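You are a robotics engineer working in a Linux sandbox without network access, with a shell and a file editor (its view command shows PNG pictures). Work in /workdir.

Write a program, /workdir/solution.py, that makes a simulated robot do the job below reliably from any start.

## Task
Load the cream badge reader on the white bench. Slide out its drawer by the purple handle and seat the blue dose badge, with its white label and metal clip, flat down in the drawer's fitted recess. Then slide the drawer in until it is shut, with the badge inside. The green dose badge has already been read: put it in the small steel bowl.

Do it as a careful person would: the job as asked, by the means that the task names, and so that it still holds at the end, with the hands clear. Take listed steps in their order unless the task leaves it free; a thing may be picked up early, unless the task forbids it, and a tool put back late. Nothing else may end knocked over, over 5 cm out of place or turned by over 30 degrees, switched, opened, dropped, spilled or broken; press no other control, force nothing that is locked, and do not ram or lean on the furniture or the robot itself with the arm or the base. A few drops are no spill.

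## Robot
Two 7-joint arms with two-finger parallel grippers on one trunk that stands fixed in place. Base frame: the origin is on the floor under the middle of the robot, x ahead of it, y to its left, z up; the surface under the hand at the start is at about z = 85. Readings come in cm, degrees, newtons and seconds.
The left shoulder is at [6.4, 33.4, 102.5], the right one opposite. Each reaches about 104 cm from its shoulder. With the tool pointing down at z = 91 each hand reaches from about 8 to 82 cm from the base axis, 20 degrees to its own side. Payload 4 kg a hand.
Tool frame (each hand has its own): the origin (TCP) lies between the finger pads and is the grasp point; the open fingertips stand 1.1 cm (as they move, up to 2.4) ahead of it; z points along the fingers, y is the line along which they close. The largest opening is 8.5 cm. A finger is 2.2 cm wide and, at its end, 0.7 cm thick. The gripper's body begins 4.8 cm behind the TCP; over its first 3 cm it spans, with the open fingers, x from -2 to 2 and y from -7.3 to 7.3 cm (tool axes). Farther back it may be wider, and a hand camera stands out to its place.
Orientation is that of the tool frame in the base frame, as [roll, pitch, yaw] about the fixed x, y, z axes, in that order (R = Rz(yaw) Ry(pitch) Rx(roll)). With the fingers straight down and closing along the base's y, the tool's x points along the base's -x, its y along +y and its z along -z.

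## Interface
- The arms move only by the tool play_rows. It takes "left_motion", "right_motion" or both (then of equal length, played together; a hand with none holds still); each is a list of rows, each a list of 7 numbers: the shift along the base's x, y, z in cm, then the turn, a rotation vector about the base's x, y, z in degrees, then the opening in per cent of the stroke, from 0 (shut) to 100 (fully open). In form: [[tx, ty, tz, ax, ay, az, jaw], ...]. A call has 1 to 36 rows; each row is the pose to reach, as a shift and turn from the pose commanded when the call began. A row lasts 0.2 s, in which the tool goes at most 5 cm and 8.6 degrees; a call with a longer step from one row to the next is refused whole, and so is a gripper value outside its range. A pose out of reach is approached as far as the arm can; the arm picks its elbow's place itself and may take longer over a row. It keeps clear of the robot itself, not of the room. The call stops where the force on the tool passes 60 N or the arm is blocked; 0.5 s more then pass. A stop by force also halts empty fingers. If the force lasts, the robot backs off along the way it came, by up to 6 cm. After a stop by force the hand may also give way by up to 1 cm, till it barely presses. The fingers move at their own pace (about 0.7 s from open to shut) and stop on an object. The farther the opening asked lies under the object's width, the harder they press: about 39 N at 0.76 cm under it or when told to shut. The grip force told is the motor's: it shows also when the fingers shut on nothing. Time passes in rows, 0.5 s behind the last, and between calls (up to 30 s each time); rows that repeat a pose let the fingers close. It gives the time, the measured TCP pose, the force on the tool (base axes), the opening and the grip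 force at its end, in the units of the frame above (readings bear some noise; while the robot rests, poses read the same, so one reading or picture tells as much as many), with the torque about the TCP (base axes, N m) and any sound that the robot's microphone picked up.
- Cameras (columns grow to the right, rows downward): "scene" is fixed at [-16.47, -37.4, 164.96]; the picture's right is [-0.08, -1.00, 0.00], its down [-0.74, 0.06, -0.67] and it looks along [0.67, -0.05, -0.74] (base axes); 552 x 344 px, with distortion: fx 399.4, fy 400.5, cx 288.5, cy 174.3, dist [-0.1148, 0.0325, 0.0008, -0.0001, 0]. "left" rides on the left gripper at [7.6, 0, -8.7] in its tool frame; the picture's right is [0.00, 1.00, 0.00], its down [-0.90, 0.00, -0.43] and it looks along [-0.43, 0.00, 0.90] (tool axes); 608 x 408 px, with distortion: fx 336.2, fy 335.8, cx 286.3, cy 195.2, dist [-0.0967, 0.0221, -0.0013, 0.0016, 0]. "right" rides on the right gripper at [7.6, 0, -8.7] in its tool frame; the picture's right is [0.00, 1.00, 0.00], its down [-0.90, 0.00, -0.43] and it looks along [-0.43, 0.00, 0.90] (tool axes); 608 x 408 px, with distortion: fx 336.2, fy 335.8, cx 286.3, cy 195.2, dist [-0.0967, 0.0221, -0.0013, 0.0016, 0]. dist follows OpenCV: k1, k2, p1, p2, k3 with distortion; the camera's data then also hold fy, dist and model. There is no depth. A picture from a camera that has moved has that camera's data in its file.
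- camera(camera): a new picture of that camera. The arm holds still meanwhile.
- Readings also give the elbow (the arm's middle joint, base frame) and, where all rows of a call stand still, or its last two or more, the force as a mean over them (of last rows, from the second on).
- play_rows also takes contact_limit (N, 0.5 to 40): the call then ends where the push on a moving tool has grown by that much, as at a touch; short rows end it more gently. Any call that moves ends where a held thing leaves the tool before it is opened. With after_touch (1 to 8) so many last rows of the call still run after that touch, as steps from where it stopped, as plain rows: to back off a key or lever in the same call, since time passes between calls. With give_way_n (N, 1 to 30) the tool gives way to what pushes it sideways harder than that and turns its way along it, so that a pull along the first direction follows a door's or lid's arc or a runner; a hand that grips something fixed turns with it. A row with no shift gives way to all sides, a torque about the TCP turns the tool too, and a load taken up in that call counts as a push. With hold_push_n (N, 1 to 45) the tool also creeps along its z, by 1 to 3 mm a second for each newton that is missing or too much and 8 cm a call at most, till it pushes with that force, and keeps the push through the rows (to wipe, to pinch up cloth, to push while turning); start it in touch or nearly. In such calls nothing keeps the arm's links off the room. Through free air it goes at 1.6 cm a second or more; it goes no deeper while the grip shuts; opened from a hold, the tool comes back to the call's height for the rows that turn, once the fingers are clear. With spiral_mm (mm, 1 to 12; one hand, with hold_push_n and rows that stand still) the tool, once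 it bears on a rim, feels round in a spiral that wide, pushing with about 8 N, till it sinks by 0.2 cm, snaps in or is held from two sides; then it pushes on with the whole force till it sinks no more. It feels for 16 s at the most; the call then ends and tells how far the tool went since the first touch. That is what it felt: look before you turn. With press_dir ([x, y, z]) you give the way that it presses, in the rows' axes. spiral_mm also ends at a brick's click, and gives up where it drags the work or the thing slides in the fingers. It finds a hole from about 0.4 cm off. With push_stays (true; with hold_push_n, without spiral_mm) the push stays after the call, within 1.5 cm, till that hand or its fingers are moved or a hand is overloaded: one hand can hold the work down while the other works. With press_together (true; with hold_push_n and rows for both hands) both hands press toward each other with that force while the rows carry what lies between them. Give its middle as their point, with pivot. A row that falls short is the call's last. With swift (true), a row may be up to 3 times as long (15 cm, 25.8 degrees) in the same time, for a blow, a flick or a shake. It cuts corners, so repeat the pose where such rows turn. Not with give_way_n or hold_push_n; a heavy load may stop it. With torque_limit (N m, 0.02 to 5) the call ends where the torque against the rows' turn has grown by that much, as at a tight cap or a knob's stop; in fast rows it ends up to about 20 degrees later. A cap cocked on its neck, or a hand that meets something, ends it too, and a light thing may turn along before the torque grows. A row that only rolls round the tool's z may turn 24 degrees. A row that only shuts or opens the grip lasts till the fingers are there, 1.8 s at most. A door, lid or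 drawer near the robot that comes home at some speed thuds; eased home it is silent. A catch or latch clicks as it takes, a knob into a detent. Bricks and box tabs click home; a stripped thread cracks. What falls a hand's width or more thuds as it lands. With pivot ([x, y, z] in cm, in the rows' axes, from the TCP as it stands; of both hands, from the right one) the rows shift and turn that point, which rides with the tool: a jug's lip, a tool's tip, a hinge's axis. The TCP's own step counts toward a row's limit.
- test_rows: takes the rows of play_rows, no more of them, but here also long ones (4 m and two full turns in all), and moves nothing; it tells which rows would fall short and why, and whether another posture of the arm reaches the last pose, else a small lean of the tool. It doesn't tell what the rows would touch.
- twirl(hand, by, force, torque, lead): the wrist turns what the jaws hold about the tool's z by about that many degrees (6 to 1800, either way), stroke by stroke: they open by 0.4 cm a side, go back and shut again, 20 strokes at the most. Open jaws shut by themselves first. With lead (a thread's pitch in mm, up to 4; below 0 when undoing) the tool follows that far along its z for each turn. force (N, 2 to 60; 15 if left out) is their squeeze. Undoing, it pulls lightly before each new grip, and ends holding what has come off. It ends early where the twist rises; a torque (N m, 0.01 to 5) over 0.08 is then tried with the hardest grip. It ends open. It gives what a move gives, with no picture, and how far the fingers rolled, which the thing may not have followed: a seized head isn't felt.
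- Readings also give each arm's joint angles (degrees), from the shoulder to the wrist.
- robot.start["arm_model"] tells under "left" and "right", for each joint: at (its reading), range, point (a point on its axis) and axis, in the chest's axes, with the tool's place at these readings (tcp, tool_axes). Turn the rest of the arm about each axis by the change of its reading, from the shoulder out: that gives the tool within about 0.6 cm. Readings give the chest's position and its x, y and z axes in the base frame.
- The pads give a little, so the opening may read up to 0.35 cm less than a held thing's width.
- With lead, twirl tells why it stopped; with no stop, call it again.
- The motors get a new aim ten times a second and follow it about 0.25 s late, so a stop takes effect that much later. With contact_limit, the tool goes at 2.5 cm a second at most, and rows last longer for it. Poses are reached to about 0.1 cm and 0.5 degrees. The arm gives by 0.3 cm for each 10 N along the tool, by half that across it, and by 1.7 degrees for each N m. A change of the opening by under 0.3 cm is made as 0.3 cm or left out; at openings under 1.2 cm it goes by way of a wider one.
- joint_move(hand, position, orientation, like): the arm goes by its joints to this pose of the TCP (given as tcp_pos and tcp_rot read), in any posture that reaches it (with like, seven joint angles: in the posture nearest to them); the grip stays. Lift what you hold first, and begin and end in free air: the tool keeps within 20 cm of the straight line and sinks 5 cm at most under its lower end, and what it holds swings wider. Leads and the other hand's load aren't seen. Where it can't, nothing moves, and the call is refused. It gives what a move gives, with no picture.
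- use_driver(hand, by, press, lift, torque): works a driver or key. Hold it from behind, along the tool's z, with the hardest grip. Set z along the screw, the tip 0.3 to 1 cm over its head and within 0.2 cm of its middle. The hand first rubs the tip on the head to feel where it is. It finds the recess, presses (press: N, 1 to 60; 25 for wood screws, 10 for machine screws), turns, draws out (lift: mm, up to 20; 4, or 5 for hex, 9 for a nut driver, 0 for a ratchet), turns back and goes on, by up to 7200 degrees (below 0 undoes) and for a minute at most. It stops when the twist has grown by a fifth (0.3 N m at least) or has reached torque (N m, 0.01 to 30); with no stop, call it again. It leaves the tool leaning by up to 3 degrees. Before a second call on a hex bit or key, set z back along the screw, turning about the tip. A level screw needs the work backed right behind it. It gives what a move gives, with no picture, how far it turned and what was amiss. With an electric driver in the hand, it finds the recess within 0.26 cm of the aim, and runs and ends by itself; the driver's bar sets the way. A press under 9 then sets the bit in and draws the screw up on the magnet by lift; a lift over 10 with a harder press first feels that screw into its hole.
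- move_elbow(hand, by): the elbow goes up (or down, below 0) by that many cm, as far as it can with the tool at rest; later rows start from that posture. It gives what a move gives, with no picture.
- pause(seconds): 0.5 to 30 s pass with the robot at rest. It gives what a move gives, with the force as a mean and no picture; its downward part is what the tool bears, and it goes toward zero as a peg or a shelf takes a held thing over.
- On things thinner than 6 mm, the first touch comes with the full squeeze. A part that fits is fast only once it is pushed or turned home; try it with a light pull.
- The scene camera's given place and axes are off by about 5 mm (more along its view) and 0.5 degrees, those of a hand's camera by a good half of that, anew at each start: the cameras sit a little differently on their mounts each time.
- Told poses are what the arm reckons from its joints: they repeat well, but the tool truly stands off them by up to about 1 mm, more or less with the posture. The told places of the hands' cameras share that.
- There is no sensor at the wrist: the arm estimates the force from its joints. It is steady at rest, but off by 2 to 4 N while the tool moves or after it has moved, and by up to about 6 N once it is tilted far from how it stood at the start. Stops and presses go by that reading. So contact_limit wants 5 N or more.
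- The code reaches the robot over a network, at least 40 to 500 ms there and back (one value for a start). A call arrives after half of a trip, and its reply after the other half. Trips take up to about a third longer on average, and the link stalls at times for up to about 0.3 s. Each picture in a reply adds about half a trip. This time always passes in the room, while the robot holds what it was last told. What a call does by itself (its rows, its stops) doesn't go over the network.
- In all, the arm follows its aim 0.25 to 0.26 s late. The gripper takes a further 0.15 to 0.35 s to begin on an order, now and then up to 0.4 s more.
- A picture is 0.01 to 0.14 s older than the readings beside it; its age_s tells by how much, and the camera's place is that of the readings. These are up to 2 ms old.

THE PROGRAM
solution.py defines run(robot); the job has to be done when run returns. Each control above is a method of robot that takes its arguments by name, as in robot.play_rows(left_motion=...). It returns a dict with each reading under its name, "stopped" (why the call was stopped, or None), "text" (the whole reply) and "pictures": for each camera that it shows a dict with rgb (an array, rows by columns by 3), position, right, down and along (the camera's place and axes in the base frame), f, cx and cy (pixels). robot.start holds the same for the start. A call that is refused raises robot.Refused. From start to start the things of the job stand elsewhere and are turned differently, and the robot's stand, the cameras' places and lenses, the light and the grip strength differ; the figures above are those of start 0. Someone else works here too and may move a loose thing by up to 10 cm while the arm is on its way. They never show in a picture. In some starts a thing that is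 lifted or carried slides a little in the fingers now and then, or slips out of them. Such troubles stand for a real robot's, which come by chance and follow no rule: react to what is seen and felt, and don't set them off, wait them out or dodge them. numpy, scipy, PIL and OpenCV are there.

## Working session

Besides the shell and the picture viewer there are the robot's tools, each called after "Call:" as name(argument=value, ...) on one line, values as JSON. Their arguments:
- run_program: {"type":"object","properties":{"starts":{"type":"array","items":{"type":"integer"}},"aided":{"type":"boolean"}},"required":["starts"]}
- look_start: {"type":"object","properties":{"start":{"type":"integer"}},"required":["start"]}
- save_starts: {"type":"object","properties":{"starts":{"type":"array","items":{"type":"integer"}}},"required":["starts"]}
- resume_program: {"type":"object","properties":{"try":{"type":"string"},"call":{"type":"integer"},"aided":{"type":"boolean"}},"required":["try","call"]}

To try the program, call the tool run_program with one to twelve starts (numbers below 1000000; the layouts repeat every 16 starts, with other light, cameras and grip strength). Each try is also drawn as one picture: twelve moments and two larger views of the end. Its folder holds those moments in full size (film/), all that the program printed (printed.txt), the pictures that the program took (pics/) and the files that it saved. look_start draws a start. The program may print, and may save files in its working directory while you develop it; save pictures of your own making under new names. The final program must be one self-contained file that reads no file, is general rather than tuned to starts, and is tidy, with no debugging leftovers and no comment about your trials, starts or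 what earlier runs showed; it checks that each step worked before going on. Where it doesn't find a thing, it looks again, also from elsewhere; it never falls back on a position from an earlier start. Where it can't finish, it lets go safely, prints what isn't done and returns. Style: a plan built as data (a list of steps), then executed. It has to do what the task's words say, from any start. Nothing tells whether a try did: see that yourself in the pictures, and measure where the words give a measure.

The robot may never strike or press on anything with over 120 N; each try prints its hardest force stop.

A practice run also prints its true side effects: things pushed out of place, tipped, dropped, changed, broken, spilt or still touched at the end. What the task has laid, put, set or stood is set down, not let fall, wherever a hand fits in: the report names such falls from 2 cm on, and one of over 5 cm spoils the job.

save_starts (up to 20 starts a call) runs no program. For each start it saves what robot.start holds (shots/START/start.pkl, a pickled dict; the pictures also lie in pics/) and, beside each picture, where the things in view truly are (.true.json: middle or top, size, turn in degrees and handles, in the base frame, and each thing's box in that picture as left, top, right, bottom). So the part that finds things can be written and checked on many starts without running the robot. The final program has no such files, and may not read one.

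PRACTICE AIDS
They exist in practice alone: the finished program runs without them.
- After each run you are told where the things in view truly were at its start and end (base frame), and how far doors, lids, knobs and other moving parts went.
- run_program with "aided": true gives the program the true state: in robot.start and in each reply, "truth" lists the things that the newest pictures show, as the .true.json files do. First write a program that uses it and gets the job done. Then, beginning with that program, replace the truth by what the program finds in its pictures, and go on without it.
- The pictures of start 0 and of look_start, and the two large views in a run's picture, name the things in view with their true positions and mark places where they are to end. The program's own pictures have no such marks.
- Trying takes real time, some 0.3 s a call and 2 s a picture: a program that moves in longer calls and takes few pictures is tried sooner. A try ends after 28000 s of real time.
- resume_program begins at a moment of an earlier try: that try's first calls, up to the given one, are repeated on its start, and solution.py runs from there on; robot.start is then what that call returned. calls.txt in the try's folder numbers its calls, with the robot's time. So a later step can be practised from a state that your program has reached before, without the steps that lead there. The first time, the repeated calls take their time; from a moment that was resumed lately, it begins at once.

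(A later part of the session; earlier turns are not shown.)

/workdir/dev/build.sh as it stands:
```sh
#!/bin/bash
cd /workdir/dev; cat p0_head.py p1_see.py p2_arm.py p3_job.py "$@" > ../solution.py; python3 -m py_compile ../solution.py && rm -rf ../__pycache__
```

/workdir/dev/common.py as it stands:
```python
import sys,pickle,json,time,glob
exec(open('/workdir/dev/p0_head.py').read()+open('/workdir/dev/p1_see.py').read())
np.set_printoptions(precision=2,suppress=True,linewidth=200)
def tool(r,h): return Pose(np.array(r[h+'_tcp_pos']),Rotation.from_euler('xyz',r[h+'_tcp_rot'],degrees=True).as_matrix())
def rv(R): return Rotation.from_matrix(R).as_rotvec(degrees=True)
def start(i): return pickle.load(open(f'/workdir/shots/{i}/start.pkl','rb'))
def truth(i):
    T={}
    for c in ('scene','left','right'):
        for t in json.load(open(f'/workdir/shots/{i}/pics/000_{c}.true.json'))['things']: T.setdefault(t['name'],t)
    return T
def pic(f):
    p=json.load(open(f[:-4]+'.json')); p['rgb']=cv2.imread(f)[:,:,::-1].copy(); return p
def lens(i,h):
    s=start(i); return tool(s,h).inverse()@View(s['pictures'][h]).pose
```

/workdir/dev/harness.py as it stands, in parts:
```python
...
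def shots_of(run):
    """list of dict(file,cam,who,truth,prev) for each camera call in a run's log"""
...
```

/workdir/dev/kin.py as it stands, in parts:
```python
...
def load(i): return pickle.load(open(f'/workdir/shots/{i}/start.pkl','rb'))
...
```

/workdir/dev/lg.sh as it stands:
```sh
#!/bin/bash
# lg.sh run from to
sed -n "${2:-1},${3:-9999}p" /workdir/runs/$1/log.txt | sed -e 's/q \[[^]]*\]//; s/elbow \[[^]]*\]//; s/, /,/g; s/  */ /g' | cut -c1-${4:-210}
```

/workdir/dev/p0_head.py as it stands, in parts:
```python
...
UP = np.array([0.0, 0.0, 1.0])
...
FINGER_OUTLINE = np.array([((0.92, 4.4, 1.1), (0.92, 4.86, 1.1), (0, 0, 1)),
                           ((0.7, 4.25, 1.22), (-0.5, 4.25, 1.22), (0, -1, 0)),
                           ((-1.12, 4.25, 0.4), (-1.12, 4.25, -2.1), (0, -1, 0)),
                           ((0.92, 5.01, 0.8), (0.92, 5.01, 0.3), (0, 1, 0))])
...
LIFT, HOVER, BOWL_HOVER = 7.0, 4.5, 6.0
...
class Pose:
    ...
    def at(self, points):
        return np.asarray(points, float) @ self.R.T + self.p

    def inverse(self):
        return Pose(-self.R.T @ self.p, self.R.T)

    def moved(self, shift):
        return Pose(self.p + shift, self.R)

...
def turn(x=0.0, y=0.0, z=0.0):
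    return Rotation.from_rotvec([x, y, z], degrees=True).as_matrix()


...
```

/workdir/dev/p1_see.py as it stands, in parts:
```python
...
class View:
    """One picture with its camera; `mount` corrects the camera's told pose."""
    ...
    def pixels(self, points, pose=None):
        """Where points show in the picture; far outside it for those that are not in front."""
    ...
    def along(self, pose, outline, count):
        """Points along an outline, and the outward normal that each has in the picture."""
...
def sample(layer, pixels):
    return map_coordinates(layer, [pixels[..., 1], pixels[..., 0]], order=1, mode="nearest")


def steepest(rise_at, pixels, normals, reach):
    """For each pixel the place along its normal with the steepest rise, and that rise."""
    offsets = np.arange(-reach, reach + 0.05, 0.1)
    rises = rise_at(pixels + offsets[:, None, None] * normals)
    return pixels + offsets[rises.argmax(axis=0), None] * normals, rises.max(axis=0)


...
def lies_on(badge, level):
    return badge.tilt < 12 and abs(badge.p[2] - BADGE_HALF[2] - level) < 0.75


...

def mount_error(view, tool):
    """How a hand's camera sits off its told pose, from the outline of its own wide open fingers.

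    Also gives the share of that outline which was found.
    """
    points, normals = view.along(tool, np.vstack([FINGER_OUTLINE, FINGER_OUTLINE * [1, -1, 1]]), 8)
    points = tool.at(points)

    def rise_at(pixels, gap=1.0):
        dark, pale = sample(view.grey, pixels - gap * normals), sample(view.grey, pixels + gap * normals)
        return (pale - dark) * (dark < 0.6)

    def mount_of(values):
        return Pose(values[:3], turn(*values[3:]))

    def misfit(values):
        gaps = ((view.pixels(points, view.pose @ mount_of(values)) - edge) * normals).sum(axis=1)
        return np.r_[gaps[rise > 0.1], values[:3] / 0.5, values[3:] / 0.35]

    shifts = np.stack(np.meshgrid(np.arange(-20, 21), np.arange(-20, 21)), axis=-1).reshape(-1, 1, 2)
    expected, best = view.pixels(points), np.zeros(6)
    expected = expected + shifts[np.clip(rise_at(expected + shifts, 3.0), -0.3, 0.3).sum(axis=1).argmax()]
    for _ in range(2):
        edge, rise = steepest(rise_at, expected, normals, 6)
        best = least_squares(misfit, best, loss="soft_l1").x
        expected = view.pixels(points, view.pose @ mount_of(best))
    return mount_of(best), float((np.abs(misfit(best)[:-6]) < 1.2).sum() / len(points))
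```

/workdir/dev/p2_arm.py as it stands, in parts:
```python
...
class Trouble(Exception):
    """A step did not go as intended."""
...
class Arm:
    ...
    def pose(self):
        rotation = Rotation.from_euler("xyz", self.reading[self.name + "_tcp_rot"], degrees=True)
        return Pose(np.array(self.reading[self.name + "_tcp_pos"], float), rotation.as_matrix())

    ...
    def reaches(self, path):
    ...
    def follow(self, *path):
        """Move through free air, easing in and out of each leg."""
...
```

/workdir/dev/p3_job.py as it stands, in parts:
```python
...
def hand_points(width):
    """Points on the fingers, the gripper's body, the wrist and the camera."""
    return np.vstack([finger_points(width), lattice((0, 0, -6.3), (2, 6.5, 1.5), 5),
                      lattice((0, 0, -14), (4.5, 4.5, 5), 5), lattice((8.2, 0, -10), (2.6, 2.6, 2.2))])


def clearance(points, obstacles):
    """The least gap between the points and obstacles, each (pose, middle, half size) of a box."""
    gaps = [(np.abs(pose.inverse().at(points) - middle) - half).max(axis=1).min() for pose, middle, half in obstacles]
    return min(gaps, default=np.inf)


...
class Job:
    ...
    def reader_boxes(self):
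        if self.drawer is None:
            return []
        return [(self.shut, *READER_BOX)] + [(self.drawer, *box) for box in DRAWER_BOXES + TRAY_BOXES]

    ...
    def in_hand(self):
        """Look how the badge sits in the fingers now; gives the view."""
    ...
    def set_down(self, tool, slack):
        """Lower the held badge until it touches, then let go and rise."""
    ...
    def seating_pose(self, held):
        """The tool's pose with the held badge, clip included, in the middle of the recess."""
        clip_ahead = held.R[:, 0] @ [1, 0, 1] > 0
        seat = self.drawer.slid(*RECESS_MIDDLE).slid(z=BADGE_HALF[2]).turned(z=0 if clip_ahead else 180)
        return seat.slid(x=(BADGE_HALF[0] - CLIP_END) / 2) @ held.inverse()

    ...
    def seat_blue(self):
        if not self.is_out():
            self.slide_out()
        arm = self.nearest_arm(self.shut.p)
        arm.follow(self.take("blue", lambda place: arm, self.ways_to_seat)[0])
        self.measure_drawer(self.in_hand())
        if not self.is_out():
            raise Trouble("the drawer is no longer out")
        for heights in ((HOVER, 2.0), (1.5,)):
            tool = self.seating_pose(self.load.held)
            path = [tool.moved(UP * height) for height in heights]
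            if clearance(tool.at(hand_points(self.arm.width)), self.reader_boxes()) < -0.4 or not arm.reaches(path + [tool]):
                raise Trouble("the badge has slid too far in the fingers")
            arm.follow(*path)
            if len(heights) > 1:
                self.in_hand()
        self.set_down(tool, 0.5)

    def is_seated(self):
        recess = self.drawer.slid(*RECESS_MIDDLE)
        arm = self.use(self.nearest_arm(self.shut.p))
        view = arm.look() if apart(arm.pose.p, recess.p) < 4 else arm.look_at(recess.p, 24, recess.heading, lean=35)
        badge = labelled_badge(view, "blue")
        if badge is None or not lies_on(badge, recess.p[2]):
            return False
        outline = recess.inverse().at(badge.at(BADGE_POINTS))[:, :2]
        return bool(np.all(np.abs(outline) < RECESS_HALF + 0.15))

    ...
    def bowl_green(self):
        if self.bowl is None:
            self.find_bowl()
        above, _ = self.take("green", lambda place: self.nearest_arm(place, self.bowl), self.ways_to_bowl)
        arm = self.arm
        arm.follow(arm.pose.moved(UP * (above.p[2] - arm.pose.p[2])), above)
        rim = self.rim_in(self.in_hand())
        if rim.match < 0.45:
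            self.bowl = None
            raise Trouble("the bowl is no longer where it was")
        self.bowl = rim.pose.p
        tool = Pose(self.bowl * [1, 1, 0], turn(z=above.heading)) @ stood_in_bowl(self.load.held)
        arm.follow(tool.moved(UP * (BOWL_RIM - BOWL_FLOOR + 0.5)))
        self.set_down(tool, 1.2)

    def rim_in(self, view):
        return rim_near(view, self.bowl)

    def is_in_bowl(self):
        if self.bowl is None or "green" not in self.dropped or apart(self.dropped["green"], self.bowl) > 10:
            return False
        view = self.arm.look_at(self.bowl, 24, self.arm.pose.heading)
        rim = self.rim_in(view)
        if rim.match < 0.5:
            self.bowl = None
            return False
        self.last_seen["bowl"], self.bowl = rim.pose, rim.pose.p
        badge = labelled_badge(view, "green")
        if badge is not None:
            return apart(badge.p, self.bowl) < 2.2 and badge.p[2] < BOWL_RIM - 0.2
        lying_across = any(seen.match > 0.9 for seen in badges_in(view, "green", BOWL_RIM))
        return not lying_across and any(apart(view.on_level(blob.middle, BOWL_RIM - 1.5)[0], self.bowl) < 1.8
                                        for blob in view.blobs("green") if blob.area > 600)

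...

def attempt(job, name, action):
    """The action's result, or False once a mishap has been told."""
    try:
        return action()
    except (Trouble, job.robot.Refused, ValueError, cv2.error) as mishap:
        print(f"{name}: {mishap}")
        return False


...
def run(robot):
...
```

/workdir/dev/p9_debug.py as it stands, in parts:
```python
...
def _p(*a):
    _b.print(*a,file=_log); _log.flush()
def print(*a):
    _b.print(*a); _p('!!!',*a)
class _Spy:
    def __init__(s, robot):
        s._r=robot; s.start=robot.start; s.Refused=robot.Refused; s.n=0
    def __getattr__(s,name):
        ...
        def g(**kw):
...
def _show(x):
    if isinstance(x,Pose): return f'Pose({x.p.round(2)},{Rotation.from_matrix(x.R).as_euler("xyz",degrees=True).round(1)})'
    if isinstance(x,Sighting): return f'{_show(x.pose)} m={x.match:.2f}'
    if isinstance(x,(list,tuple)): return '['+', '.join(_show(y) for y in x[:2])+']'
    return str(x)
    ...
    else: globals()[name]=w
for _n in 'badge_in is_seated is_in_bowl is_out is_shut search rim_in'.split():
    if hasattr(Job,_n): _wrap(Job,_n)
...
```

View /tmp/ov.png

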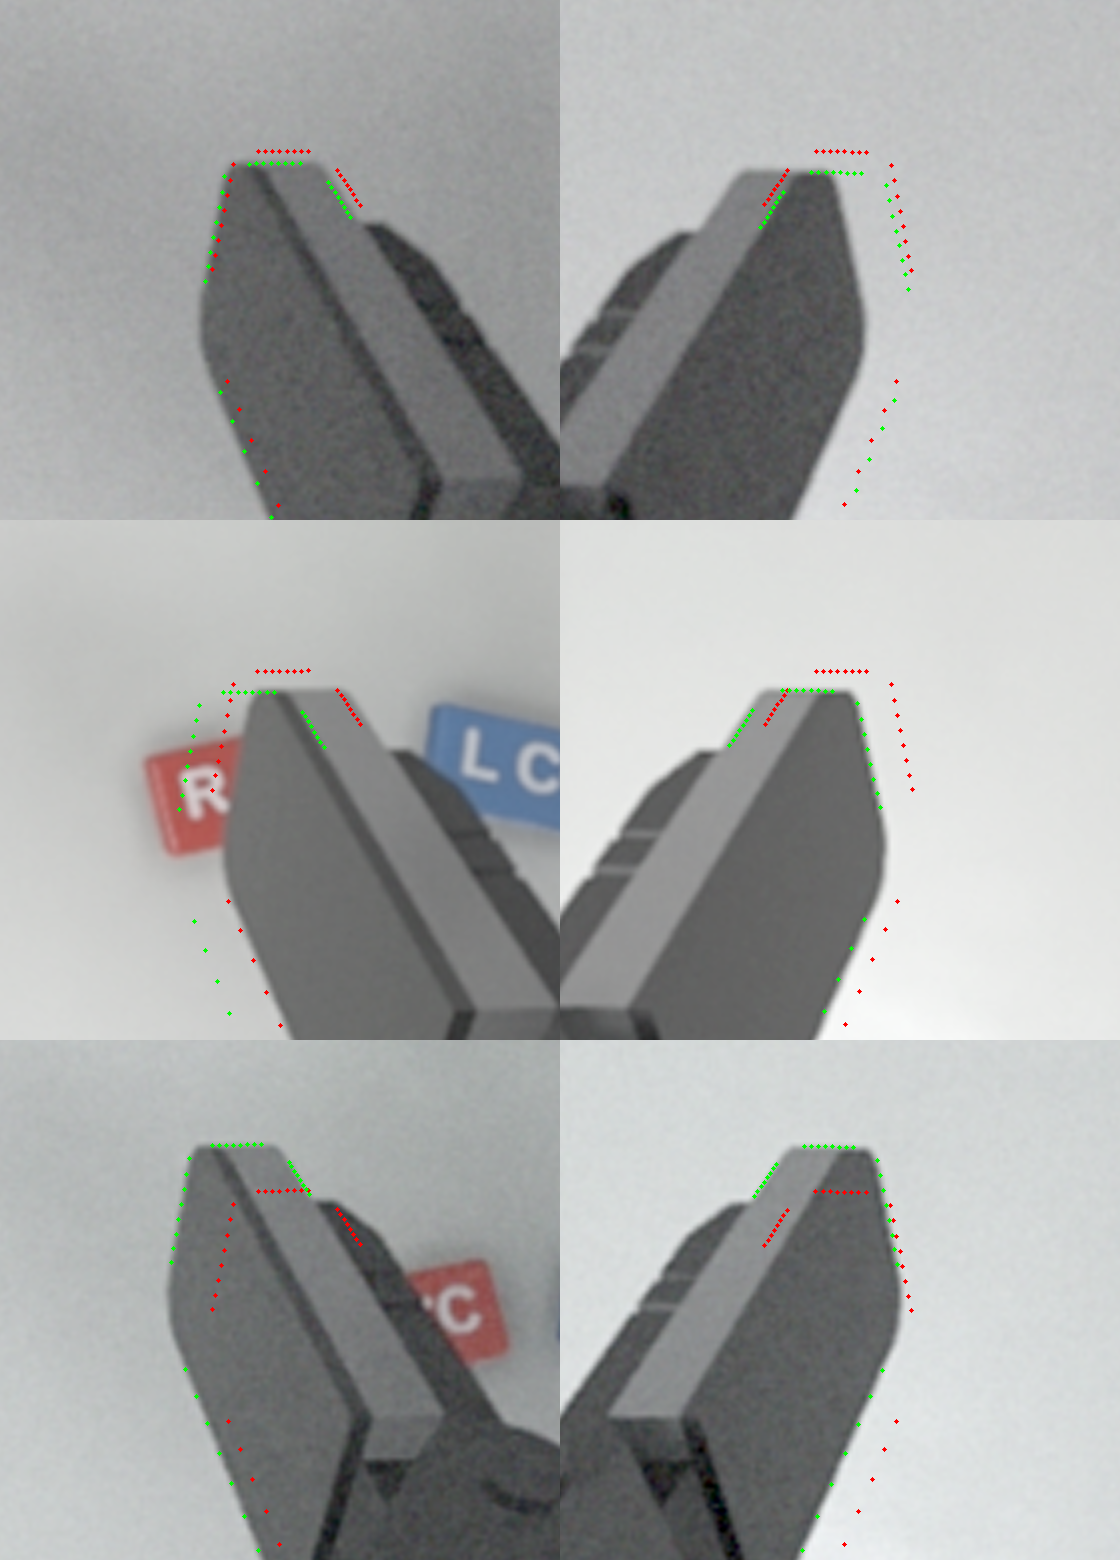

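```bash
cd /workdir/dev && python3 - <<'EOF'
s=open('p1_see.py').read()
old=s[s.index("def mount_error(view, tool):"):]
new='''def mount_error(view, tool):
    """How a hand's camera sits off its told pose, from the outline of its own wide open fingers.

    Also gives the share of that outline which was found.
    """
    def rise_at(pixels, normals, gap):
        dark, pale = sample(view.grey, pixels - gap * normals), sample(view.grey, pixels + gap * normals)
        return (pale - dark) * (dark < 0.6)

    def roughly(outline):
        """One finger's outline points and normals, and about where those points are in the picture."""
        points, normals = view.along(tool, outline, 8)
        shifts = np.stack(np.meshgrid(np.arange(-32, 33), np.arange(-26, 27)), axis=-1).reshape(-1, 1, 2)
        shifted = view.pixels(tool.at(points)) + shifts
        return tool.at(points), normals, shifted[np.clip(rise_at(shifted, normals, 2.0), -0.3, 0.3).sum(axis=1).argmax()]

    def mount_of(values):
        return Pose(values[:3], turn(*values[3:]))

    def misfit(values):
        gaps = ((view.pixels(points, view.pose @ mount_of(values)) - edge) * normals).sum(axis=1)
        return np.r_[gaps[rise > 0.1], values[:3] / 0.5, values[3:] / 0.35]

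    points, normals, expected = map(np.vstack, zip(roughly(FINGER_OUTLINE), roughly(FINGER_OUTLINE * [1, -1, 1])))
    best = np.zeros(6)
    for _ in range(2):
        edge, rise = steepest(lambda at: rise_at(at, normals, 1.0), expected, normals, 4)
        best = least_squares(misfit, best, loss="soft_l1").x
        expected = view.pixels(points, view.pose @ mount_of(best))
    return mount_of(best), float((np.abs(misfit(best)[:-6]) < 1.2).sum() / len(points))
'''
open('p1_see.py','w').write(s.replace(old,new))
EOF
cat > t_cal2.py <<'EOF'
from harness import *
import os
from multiprocessing import Pool
def one(run):
    i=int(run.split('start')[1]); out=[]
    for h in ('left','right'):
        L=lens(i%16,h); A=[]
        files=[f'/workdir/runs/{run}/pics/000_{h}.png']+[s['file'] for s in shots_of(run) if s['cam']==h and s['w'] and s['w']>8.4]
        for f in files:
            if not os.path.exists(f): continue
            v=View(pic(f)); m,q=mount_error(v,v.pose@L.inverse()); A.append(np.r_[m.p,rv(m.R),q])
        A=np.array(A); g=A[A[:,-1]>0.9]
        out.append(f'{run} {h} n={len(A)} q={np.sort(A[:,-1])[:5]} mean={g.mean(0)[:6]} ptp={np.ptp(g,axis=0)[:6]}' if len(g) else f'{run} {h} NONE {A}')
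    return '\n'.join(out)
if __name__=='__main__':
    with Pool(6) as p:
        for r in p.map(one,sys.argv[1:]): print(r)
EOF
nproc; time python3 t_cal2.py $(cd ../runs; ls -d 007* 008*)
```

```text
2
007_start1 left n=1 q=[1.] mean=[-0.07  0.09  0.09  0.04  0.12  0.14] ptp=[0. 0. 0. 0. 0. 0.]
007_start1 right n=13 q=[0.42 0.48 0.61 0.84 0.88] mean=[-0.15 -0.31  0.14  0.03 -0.04  0.03] ptp=[0.01 0.01 0.02 0.05 0.03 0.02]
007_start2 left n=5 q=[0.77 0.83 0.88 0.94 1.  ] mean=[-0.1   0.17  0.23  0.12 -0.03  0.08] ptp=[0.01 0.01 0.   0.09 0.04 0.07]
007_start2 right n=11 q=[0.75 0.77 0.98 0.98 1.  ] mean=[-0.16  0.39  0.38 -0.03 -0.04 -0.02] ptp=[0.03 0.03 0.02 0.13 0.12 0.07]
007_start3 left n=1 q=[1.] mean=[-0.34 -0.13 -0.07  0.2  -0.08  0.24] ptp=[0. 0. 0. 0. 0. 0.]
007_start3 right n=13 q=[0.55 0.59 0.67 0.72 0.8 ] mean=[-0.26 -0.12  0.29  0.01  0.03 -0.13] ptp=[0.02 0.01 0.02 0.06 0.07 0.01]
007_start4 left n=1 q=[0.91] mean=[-0.29  0.13 -0.13  0.03 -0.07 -0.32] ptp=[0. 0. 0. 0. 0. 0.]
007_start4 right n=12 q=[0.88 0.91 0.94 0.94 0.94] mean=[-0.01 -0.16 -0.13  0.09  0.22  0.45] ptp=[0.06 0.03 0.09 0.19 0.24 0.16]
007_start5 left n=16 q=[0.67 0.67 0.8  0.86 0.86] mean=[-0.1   0.01 -0.02  0.1  -0.03  0.02] ptp=[0.02 0.01 0.01 0.06 0.1  0.1 ]
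007_start5 right NONE [[-0.18 -0.1   0.68 -0.04 -0.07 -0.25  0.88]]
007_start6 left n=2 q=[1. 1.] mean=[ 0.    0.16  0.52  0.1  -0.06 -0.13] ptp=[0.01 0.   0.   0.03 0.01 0.02]
007_start6 right n=14 q=[0.77 0.86 0.86 0.89 0.91] mean=[ 0.16 -0.05  0.    0.04  0.1   0.28] ptp=[0.03 0.01 0.03 0.03 0.12 0.1 ]
008_start10 left n=1 q=[0.98] mean=[-0.24  0.26  0.06 -0.06 -0.02  0.04] ptp=[0. 0. 0. 0. 0. 0.]
008_start10 right n=13 q=[0.67 0.86 0.91 0.97 0.98] mean=[-0.02  0.16  0.09  0.07  0.04  0.13] ptp=[0.02 0.01 0.03 0.06 0.07 0.02]
008_start11 left n=5 q=[0.5  0.69 0.84 1.   1.  ] mean=[-0.05  0.11  0.34  0.04 -0.1  -0.21] ptp=[0.01 0.03 0.02 0.15 0.04 0.  ]
008_start11 right n=9 q=[0.89 0.95 0.95 1.   1.  ] mean=[ 0.16 -0.28  0.06  0.19  0.08  0.03] ptp=[0.02 0.03 0.02 0.21 0.07 0.12]
008_start12 left n=1 q=[0.97] mean=[-0.08  0.08 -0.12 -0.05  0.32  0.29] ptp=[0. 0. 0. 0. 0. 0.]
008_start12 right n=13 q=[0.75 0.88 0.94 0.95 0.95] mean=[-0.24 -0.25 -0.29  0.06 -0.17 -0.08] ptp=[0.08 0.03 0.03 0.15 0.29 0.16]
008_start13 left n=1 q=[0.98] mean=[-0.1   0.1   0.26  0.05 -0.05 -0.04] ptp=[0. 0. 0. 0. 0. 0.]
008_start13 right n=15 q=[0.41 0.64 0.88 0.91 0.97] mean=[-0.05 -0.22 -0.23  0.19  0.01  0.1 ] ptp=[0.03 0.02 0.07 0.08 0.13 0.07]
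008_start14 left n=1 q=[1.] mean=[-0.32 -0.17  0.2   0.24  0.01 -0.12] ptp=[0. 0. 0. 0. 0. 0.]
008_start14 right n=16 q=[0.58 0.77 0.77 0.86 0.92] mean=[ 0.23  0.34 -0.4  -0.08  0.19  0.05] ptp=[0.03 0.02 0.01 0.11 0.13 0.11]
008_start15 left n=1 q=[1.] mean=[-0.16 -0.15  0.53 -0.02 -0.02  0.18] ptp=[0. 0. 0. 0. 0. 0.]
008_start15 right n=13 q=[0.56 0.61 0.83 0.97 0.98] mean=[0.09 0.04 0.23 0.01 0.07 0.1 ] ptp=[0.02 0.03 0.01 0.13 0.08 0.03]
008_start4 left n=5 q=[0.83 0.83 0.91 0.92 1.  ] mean=[-0.27  0.12 -0.16  0.   -0.13 -0.26] ptp=[0.03 0.01 0.07 0.05 0.11 0.12]
008_start4 right n=9 q=[0.86 0.94 0.95 1.   1.  ] mean=[-0.02 -0.16 -0.12  0.07  0.25  0.41] ptp=[0.05 0.03 0.02 0.13 0.17 0.03]
008_start8 left n=5 q=[0.66 0.75 0.83 0.91 1.  ] mean=[-0.37  0.11 -0.73  0.09  0.11  0.14] ptp=[0.01 0.   0.01 0.   0.05 0.02]
008_start8 right n=31 q=[0.88 0.92 0.94 0.94 0.95] mean=[0.25 0.   0.57 0.2  0.17 0.4 ] ptp=[0.06 0.03 0.08 0.24 0.23 0.17]
008_start9 left n=1 q=[1.] mean=[-0.06 -0.19 -0.29  0.01  0.07 -0.06] ptp=[0. 0. 0. 0. 0. 0.]
008_start9 right n=56 q=[0.44 0.45 0.47 0.47 0.47] mean=[ 0.07 -0.04  0.6   0.12  0.03  0.07] ptp=[0.04 0.04 0.06 0.21 0.18 0.11]
real	0m18.846s
user	0m34.394s
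sys	0m0.757s
```

```bash
cd /workdir/dev && cat t_lab.py && python3 t_lab.py 008_start8 008_start9 008_start14 2>&1 | cut -c1-200 | awk 'NR<70'
```

```text
from harness import *
import sys
for run in sys.argv[1:]:
    rows=[]
    for s in shots_of(run):
        if s['cam']=='scene': continue
        v=view_of(run,s)
        for col in ('blue','green'):
            t0=time.time(); P=labelled_badge(v,col); dt=time.time()-t0
            T=s['truth'].get(col)
            if T is None:
                if P is not None: print('FALSE',s['file'],col,P.p)
                continue
            d=np.linalg.norm(np.array(T[0])-v.pose.p); px=v.pixels(np.array(T[0]))
            if P is None:
                if d<33 and 30<px[0]<570 and 30<px[1]<380: print('  miss',run,s['file'][-13:],s['who'][-25:],col,f'd {d:.0f}',px.round(),T)
                continue
            e=P.at([.52,0,0])-T[0]-[0,0,.05*(T[0][2]==85.4)]
            rows.append((d,*e,P.tilt-T[2],wrap(P.heading-90-T[1]),dt))
            if np.abs(e).max()>.45 or abs(rows[-1][4])>6 or abs(rows[-1][5])>5: print('  off',run,s['file'][-13:],col,np.array(rows[-1]),px.round())
    r=np.array(rows)
    for lo,hi in ((0,20),(20,30),(30,99)):
        k=(r[:,0]>lo)&(r[:,0]<=hi)
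        if k.any(): print(run,lo,k.sum(),'max',np.abs(r[k,1:]).max(0))
  miss 008_start8 033_right.png inspect/look_at green d 30 [143. 296.] ([52.0, -13.2, 85.4], -119.0, 0)
  miss 008_start8 075_right.png inspect/look_at green d 29 [141. 285.] ([52.0, -13.2, 85.4], -119.0, 0)
  miss 008_start8 115_right.png inspect/look_at green d 29 [141. 285.] ([52.0, -13.2, 85.4], -119.0, 0)
  miss 008_start8 136_right.png inspect/look_at green d 29 [145. 283.] ([52.0, -13.2, 85.4], -119.0, 0)
  off 008_start8 140_right.png blue [26.82  0.09 -0.02  0.22  6.34  0.55  0.73] [287. 141.]
008_start8 0 22 max [0.17 0.13 0.26 3.13 0.9  0.98]
008_start8 20 17 max [0.16 0.1  0.37 6.34 1.03 0.86]
  off 008_start9 037_right.png blue [18.16 -0.1   0.12  0.01  6.26 -0.64  0.49] [290. 269.]
  miss 008_start9 096_right.png inspect/look_at green d 32 [133. 364.] ([47.3, -15.4, 85.4], -66.0, 0)
  miss 008_start9 137_right.png leave_handle/see_drawer blue d 20 [283.  68.] ([94.5, -25.6, 87.9], 95.0, 0)
  off 008_start9 145_right.png green [26.89  0.    0.06  0.26 11.46  0.49  0.9 ] [288. 138.]
  off 008_start9 259_right.png green [26.29 -0.01  0.1   0.02  7.16 -0.35  0.54] [284. 139.]
  off 008_start9 389_right.png green [26.35 -0.02  0.13 -0.01  6.3   0.27  0.47] [285. 139.]
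  off 008_start9 422_right.png green [26.36 -0.04  0.03  0.02  6.2  -0.35  0.64] [283. 138.]
008_start9 0 29 max [0.11 0.13 0.15 6.26 0.72 1.48]
008_start9 20 25 max [ 0.19  0.14  0.26 11.46  0.5   0.9 ]
  miss 008_start14 031_right.png inspect/look_at green d 32 [111. 281.] ([49.5, -23.5, 85.4], 17.0, 0)
  off 008_start14 036_right.png blue [19.07  0.04 -0.17  0.18  6.55  0.26  1.  ] [280. 237.]
  miss 008_start14 075_right.png leave_handle/see_drawer blue d 22 [278.  95.] ([90.4, -44.1, 87.9], -95.0, 0)
008_start14 0 7 max [0.08 0.18 0.24 6.55 0.76 1.  ]
008_start14 20 6 max [0.1  0.2  0.23 2.18 1.07 0.8 ]
```

```bash
cd /workdir/dev && ./lg.sh 008_start14 72 100
```

```text
62 camera right inspect/look_at ('drawer',0.0) ('blue ',[90.4,-44.1,87.9],-95.0,0) ('green',[49.5,-23.5,85.4],17.0,0) ('steel',[52.5,11.6,87.2],41.0,0)
 search -> Pose([52.46 11.53 89.4 ],[0. 0. 0.])
64 r inspect/look_at t 126.8 [42.21,-25.6,101.42] [-179.5,-25.0,11.5] F [1.2,-0.4,0.9] w 8.51 0.0 
65 camera right inspect/look_at ('drawer',0.0) ('blue ',[90.4,-44.1,87.9],-95.0,0) ('green',[49.5,-23.5,85.4],17.0,0) ('steel',[52.5,11.6,87.2],41.0,0)
 badge_in -> Pose([ 49.61 -23.98 85.45],[ 0. 0. 107.2])
 search -> Pose([ 49.61 -23.98 85.45],[ 0. 0. 107.2])
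67 r take/pick_up t 133.2 [48.87,-21.4,100.97] [179.4,-44.9,-72.3] F [-0.2,-0.9,1.7] w 8.51 0.0 
68 r take/pick_up t 135.2 [48.77,-21.45,92.56] [-180.0,-45.2,-72.7] F [-0.6,-0.9,2.0] w 8.51 0.0 
69 camera right take/pick_up ('drawer',0.0) ('blue ',[90.4,-44.1,87.9],-95.0,0) ('green',[49.5,-23.5,85.4],17.0,0) ('steel',[52.5,11.6,87.2],41.0,0)
 badge_in -> Pose([ 49.59 -24.18 85.45],[ 0. 0. 106.9])
70 r take/pick_up t 137.4 [48.88,-21.59,90.0] [-179.9,-45.1,-73.3] F [-1.3,0.1,2.4] w 4.92 0.1 
71 r pick_up/creep t 140.0 [48.77,-21.69,87.56] [-179.5,-44.8,-73.6] F [-1.9,-0.4,2.1] w 4.92 0.0 
72 r pick_up/grip t 141.8 [48.77,-21.69,87.56] [-179.6,-44.8,-73.6] F [-1.9,-0.4,2.0] w 2.93 0.0 
!!! put the green badge in the bowl: the fingers missed the green badge
73 r release/grip t 143.6 [48.77,-21.69,87.56] [-179.5,-44.8,-73.6] F [-1.8,-0.5,2.0] w 4.12 0.0 
74 r release/creep t 146.2 [48.8,-21.65,92.59] [-179.5,-44.8,-73.6] F [-1.0,-0.8,1.0] w 4.12 0.1 
75 r release/grip t 148.1 [48.8,-21.66,92.57] [-179.5,-44.8,-73.6] F [-1.0,-0.8,1.0] w 8.51 0.1 
 is_in_bowl -> False
77 r inspect/look_at t 150.3 [48.77,-21.63,101.07] [-179.5,-44.7,-73.6] F [-1.8,-1.5,1.4] w 8.51 0.1 
78 r inspect/look_at t 155.8 [41.96,-23.53,100.94] [179.8,-25.0,14.9] F [0.6,-0.6,1.2] w 8.51 0.0 
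79 camera right inspect/look_at ('drawer',0.0) ('blue ',[90.4,-44.1,87.9],-95.0,0) ('green',[53.9,-30.9,85.4],16.0,0) ('steel',[52.5,11.6,87.2],41.0,0)
 badge_in -> Pose([ 53.99 -31.31 85.45],[ 0. 0. 106.2])
81 r inspect/look_at t 158.7 [46.86,-31.54,101.38] [179.9,-25.2,2.3] F [-1.1,-0.2,0.7] w 8.51 0.0 
82 camera right inspect/look_at ('drawer',0.0) ('blue ',[90.4,-44.1,87.9],-95.0,0) ('green',[53.9,-30.9,85.4],16.0,0) ('steel',[52.5,11.6,87.2],41.0,0)
 badge_in -> Pose([ 54.01 -31.35 85.45],[ 0. 0. 106.2])
 search -> Pose([ 54.01 -31.35 85.45],[ 0. 0. 106.2])
84 r take/pick_up t 164.6 [53.28,-28.84,100.98] [-180.0,-44.6,-73.9] F [-2.7,-0.7,1.4] w 8.51 0.1 
85 r take/pick_up t 166.6 [53.26,-28.73,92.54] [-179.9,-45.4,-74.0] F [-1.7,-1.0,1.6] w 8.51 0.0 
86 camera right take/pick_up ('drawer',0.0) ('blue ',[90.4,-44.1,87.9],-95.0,0) ('green',[53.9,-30.9,85.4],16.0,0) ('steel',[52.5,11.6,87.2],41.0,0)
```

```bash
cd /workdir/dev && for r in 007_start5 008_start13; do n=$(grep -n "left the tool\|slipped" ../runs/$r/log.txt | head -1 | cut -d: -f1); ./lg.sh $r $((n-4)) $((n+10)) 250; echo; done; grep -l "fingers missed\|not as it was\|no longer" ../runs/00[5-8]*/log.txt
```

```text
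28 l seat_blue/pick_up t 53.8 [67.43,20.79,89.94] [-179.9,-50.3,16.0] F [1.5,-1.0,-1.0] w 4.91 0.0 
29 l pick_up/creep t 56.4 [67.48,20.7,87.45] [179.8,-49.8,16.8] F [1.9,-0.5,1.6] w 4.91 0.0 
30 l pick_up/grip t 58.4 [67.47,20.71,87.45] [179.8,-49.8,16.8] F [1.9,-0.5,1.6] w 3.6 20.0 
31 l seat_blue/pick_up t 60.2 [67.44,20.74,94.49] [179.8,-49.8,16.8] F [1.3,0.0,-1.4] w 3.6 20.3 
32 l _run_module_as_main/seat_blue t 62.5 [80.6,28.5,94.5] [-179.7,-49.9,50.0] F [0.9,-0.7,-0.1] w 2.92 0.0 stopped in row 10 (left hand): the held thing left the tool; the commanded pose is now the measured one 
!!! seat the blue badge: stopped in row 10 (left hand): the held thing left the tool; the commanded pose is now the measured one
33 l let_go/grip t 63.9 [80.58,28.5,94.55] [-179.7,-49.9,49.9] F [2.0,-0.9,0.1] w 3.52 0.2 
34 l let_go/creep t 66.4 [78.13,25.53,97.76] [-179.7,-49.9,49.9] F [3.1,-1.1,-1.3] w 3.52 0.0 
35 l let_go/grip t 68.4 [78.16,25.53,97.68] [-179.7,-49.9,49.9] F [2.8,-1.1,-1.2] w 8.52 0.1 
37 l inspect/look_at t 70.0 [78.12,25.56,101.04] [-179.8,-49.9,50.0] F [1.5,-1.1,0.0] w 8.52 0.0 
38 l inspect/look_at t 74.0 [61.94,22.6,101.45] [-179.8,-25.2,-10.6] F [1.6,-0.8,-0.4] w 8.52 0.1 
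39 camera left inspect/look_at ('drawer',9.78) ('blue ',[80.7,28.3,85.4],-49.0,0) ('green',[50.0,28.7,85.4],102.0,0) ('steel',[39.0,56.0,87.2],-176.0,0)
 flat_badge -> None
41 l inspect/look_at t 76.5 [73.43,28.68,101.41] [179.9,-24.7,-3.9] F [0.7,0.3,-1.3] w 8.52 0.1 
42 camera left inspect/look_at ('drawer',9.78) ('blue ',[80.7,28.3,85.4],-49.0,0) ('green',[50.0,28.7,85.4],102.0,0) ('steel',[39.0,56.0,87.2],-176.0,0)

 badge_in -> Pose([ 30.97 -52.13 85.45],[ 0. 0. 51.2])
70 r take/pick_up t 133.9 [32.56,-50.06,90.03] [179.8,-45.2,-128.7] F [0.3,1.6,2.8] w 4.93 0.0 
71 r pick_up/creep t 136.6 [32.71,-50.01,87.5] [-179.6,-44.9,-129.1] F [-0.2,1.7,2.9] w 4.93 0.0 
72 r pick_up/grip t 138.4 [32.72,-50.01,87.51] [-179.6,-44.9,-129.2] F [0.0,2.1,3.1] w 3.58 34.3 
73 r take/pick_up t 140.1 [32.7,-50.08,94.53] [-179.5,-44.6,-129.2] F [0.9,1.1,1.9] w 2.88 0.1 stopped in row 6 (right hand): the held thing left the tool; the commanded pose is now the measured one 
!!! put the green badge in the bowl: stopped in row 6 (right hand): the held thing left the tool; the commanded pose is now the measured one
74 r release/grip t 141.6 [32.7,-50.04,94.55] [-179.5,-44.6,-129.2] F [1.2,1.1,1.9] w 4.06 0.1 
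75 r release/creep t 144.2 [32.66,-50.08,99.55] [-179.5,-44.6,-129.2] F [-0.2,0.9,2.3] w 4.06 0.2 
76 r release/grip t 146.1 [32.66,-50.07,99.53] [-179.5,-44.6,-129.2] F [-0.1,0.9,2.6] w 8.51 0.2 
 is_in_bowl -> False
78 r inspect/look_at t 152.1 [29.97,-48.27,102.18] [179.9,-11.9,-32.9] F [-0.6,0.8,0.7] w 8.51 0.1 
79 camera right inspect/look_at ('drawer',0.0) ('blue ',[41.6,-89.1,87.9],-133.0,0) ('green',[31.2,-51.7,85.4],-46.0,0) ('steel',[44.8,-34.2,87.2],21.0,0)
 badge_in -> Pose([ 30.96 -52.18 85.45],[ 0. 0. 44.2])
 search -> Pose([ 30.96 -52.18 85.45],[ 0. 0. 44.2])
81 r take/pick_up t 159.1 [32.91,-50.35,100.98] [-179.9,-44.9,-135.8] F [0.7,1.1,3.2] w 8.51 0.1 

../runs/008_start14/log.txt
../runs/008_start8/log.txt
../runs/008_start9/log.txt
```

```bash
cd /workdir/dev && python3 - <<'EOF'
from common import *
from collections import defaultdict
D=defaultdict(list)
for i in range(16):
    for n,t in truth(i).items(): D[n].append((i,t))
for n,l in D.items():
    i,t=l[0]
    print(n,len(l),{k:v for k,v in t.items() if k not in('name','box')})
for i in range(16):
    T=truth(i); print(i,[(n[:6],np.round(T[n].get('centre',T[n].get('top'))[:2]).astype(int).tolist()) for n in T if any(k in n for k in('dose','galli','drawer','shield','reader'))])
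EOF
```

```text
badge reader drawer 16 {'centre': [51.2, -86.6, 88.0], 'handles': [[47.7, -83.4, 88.6]], 'moves': 'slides', 'axis': [-0.74, 0.68, 0.0], 'now': 0.0, 'shut_open': [0.0, 10.0]}
blue dose badge 16 {'centre': [41.4, -58.5, 85.4], 'size': [3.6, 6.6, 0.9], 'yaw': -154.0, 'tilt': 0, 'foot_top_z': [85.0, 85.9]}
badge reader bay 5 {'top': [53.1, -88.4, 87.5], 'size': [6.0, 8.4], 'yaw': -132.0}
green dose badge 16 {'centre': [38.6, -48.5, 85.4], 'size': [3.6, 6.6, 0.9], 'yaw': -167.0, 'tilt': 0, 'foot_top_z': [85.0, 85.9]}
steel gallipot 16 {'centre': [27.3, -57.2, 87.2], 'size': [7.4, 7.4, 4.4], 'yaw': 27.0, 'tilt': 0, 'foot_top_z': [85.0, 89.4]}
third plate cassette 5 {'centre': [71.7, -56.6, 88.7], 'size': [19.5, 26.8, 1.5], 'yaw': -128.0, 'tilt': 0, 'foot_top_z': [88.0, 89.5]}
second plate cassette 5 {'centre': [71.7, -56.6, 87.2], 'size': [19.5, 26.8, 1.5], 'yaw': -130.0, 'tilt': 0, 'foot_top_z': [86.5, 88.0]}
first plate cassette 4 {'centre': [71.7, -56.6, 85.7], 'size': [19.5, 26.8, 1.5], 'yaw': -132.0, 'tilt': 0, 'foot_top_z': [85.0, 86.5]}
gauge zero key 12 {'centre': [74.8, -36.9, 87.4], 'handles': [[74.8, -36.9, 87.6]], 'moves': 'slides', 'axis': [0.0, 0.0, -1.0], 'now': -0.0, 'shut_open': [0.0, 0.3]}
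badge read key 1 {'centre': [56.4, -86.7, 96.4], 'handles': [[56.4, -86.7, 96.7]], 'moves': 'slides', 'axis': [0.0, 0.0, -1.0], 'now': -0.0, 'shut_open': [0.0, 0.3]}
thin aluminium filter 2 {'centre': [91.7, -0.6, 85.3], 'size': [10.0, 10.0, 0.6], 'yaw': -49.0, 'tilt': 0, 'foot_top_z': [85.0, 85.6]}
gauge power key 11 {'centre': [73.5, 29.0, 87.4], 'handles': [[73.5, 29.0, 87.6]], 'moves': 'slides', 'axis': [0.0, 0.0, -1.0], 'now': -0.0, 'shut_open': [0.0, 0.3]}
right top view marker 6 {'centre': [72.0, -56.6, 85.3], 'size': [4.4, 2.2, 0.7], 'yaw': -83.0, 'tilt': 0, 'foot_top_z': [85.0, 85.7]}
left top view marker 3 {'centre': [71.6, -62.6, 85.3], 'size': [4.4, 2.2, 0.7], 'yaw': -108.0, 'tilt': 0, 'foot_top_z': [85.0, 85.7]}
force gauge 3 {'centre': [83.9, 23.0, 87.0], 'size': [12.0, 16.5, 4.0], 'yaw': -89.0, 'tilt': 0, 'foot_top_z': [85.0, 89.0]}
rechargeable cell 1 {'centre': [79.0, -49.9, 87.5], 'size': [1.4, 1.4, 5.0], 'yaw': 2.0, 'tilt': 0, 'foot_top_z': [85.0, 90.0]}
0 [('badge ', [51, -87]), ('blue d', [41, -58]), ('badge ', [53, -88]), ('green ', [39, -48]), ('steel ', [27, -57])]
1 [('badge ', [40, -90]), ('blue d', [23, -61]), ('green ', [19, -51]), ('steel ', [53, -38])]
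2 [('badge ', [94, -25]), ('blue d', [64, -18]), ('green ', [60, 1]), ('steel ', [54, 32])]
3 [('badge ', [42, -92]), ('blue d', [29, -68]), ('badge ', [43, -94]), ('green ', [36, -47]), ('steel ', [49, -34])]
4 [('badge ', [92, -36]), ('blue d', [64, -19]), ('badge ', [95, -36]), ('green ', [59, -10]), ('steel ', [59, 21])]
5 [('badge ', [95, 47]), ('blue d', [69, 21]), ('green ', [50, 29]), ('steel ', [39, 56])]
6 [('badge ', [94, -37]), ('blue d', [60, -26]), ('green ', [58, -19]), ('steel ', [57, 8])]
7 [('badge ', [95, -34]), ('blue d', [66, -15]), ('green ', [58, -10]), ('steel ', [52, 26])]
8 [('badge ', [92, -25]), ('blue d', [66, -22]), ('green ', [52, -13]), ('steel ', [55, 20])]
9 [('badge ', [92, -26]), ('blue d', [62, -22]), ('green ', [47, -15]), ('steel ', [48, 19])]
10 [('badge ', [92, -29]), ('blue d', [64, -20]), ('green ', [50, -11]), ('steel ', [58, 5])]
11 [('badge ', [93, -27]), ('blue d', [61, -15]), ('green ', [54, -5]), ('steel ', [58, 21])]
12 [('badge ', [89, -32]), ('blue d', [58, -29]), ('badge ', [91, -32]), ('green ', [46, -20]), ('steel ', [59, 4])]
13 [('badge ', [40, -87]), ('blue d', [24, -67]), ('green ', [31, -52]), ('steel ', [45, -34])]
14 [('badge ', [88, -44]), ('blue d', [60, -39]), ('green ', [50, -24]), ('steel ', [52, 12])]
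15 [('badge ', [89, -34]), ('blue d', [61, -23]), ('badge ', [91, -34]), ('green ', [51, -19]), ('steel ', [54, -4])]
```

```bash
cd /workdir/dev && python3 - <<'EOF'
s=open('p3_job.py').read()
old=s[s.index("        for heights in ((HOVER, 2.0), (1.5,)):"):s.index("    def is_seated(self):")]
s=s.replace(old,'''        self.over_recess(HOVER, 2.0)
        self.in_hand()
        self.set_down(self.over_recess(1.5), 0.5)

    def over_recess(self, *heights):
        """Bring the held badge over the recess, down through these heights; gives the pose that seats it."""
        arm, tool = self.arm, self.seating_pose(self.load.held)
        path = [tool.moved(UP * height) for height in heights]
        if clearance(tool.at(hand_points(arm.width)), self.reader_boxes()) < -0.4 or not arm.reaches(path + [tool]):
            raise Trouble("the badge has slid too far in the fingers")
        arm.follow(*path)
        return tool

''')
s=s.replace("rim = self.rim_in(self.in_hand())","rim = rim_near(self.in_hand(), self.bowl)")
s=s.replace("rim = self.rim_in(view)","rim = rim_near(view, self.bowl)")
s=s.replace('''    def rim_in(self, view):
        return rim_near(view, self.bowl)

''','')
s=s.replace('''    except (Trouble, job.robot.Refused, ValueError, cv2.error) as mishap:
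        print(f"{name}: {mishap}")
        return False''','''    except Exception as mishap:
        print(f"{name}: {mishap}")
        return False''')
s=s.replace("def attempt(job, name, action):","def attempt(name, action):").replace("attempt(job, ","attempt(")
open('p3_job.py','w').write(s)
s=open('p1_see.py').read()
s=s.replace("return badge.tilt < 12 and","return badge.tilt < 16 and")
open('p1_see.py','w').write(s)
s=open('p9_debug.py').read()
s=s.replace("    _b.print(*a); _p('!!!',*a)","    _b.print(*a); _p('!!!',*a)\n    import sys\n    e=sys.exc_info()[1]\n    if e is not None and not isinstance(e,Trouble): _b.print('EXC',traceback.format_exc()[-400:]); _p(traceback.format_exc())")
s=s.replace("is_shut search rim_in","is_shut search")
s+='''
_rn=rim_near
def rim_near(view,place):
    r=_rn(view,place)
    if traceback.extract_stack()[-2].name in('bowl_green','is_in_bowl'): _p('      rim ->',_show(r))
    return r
'''
open('p9_debug.py','w').write(s)
EOF
./build.sh p9_debug.py
```

```text
(no output)
```

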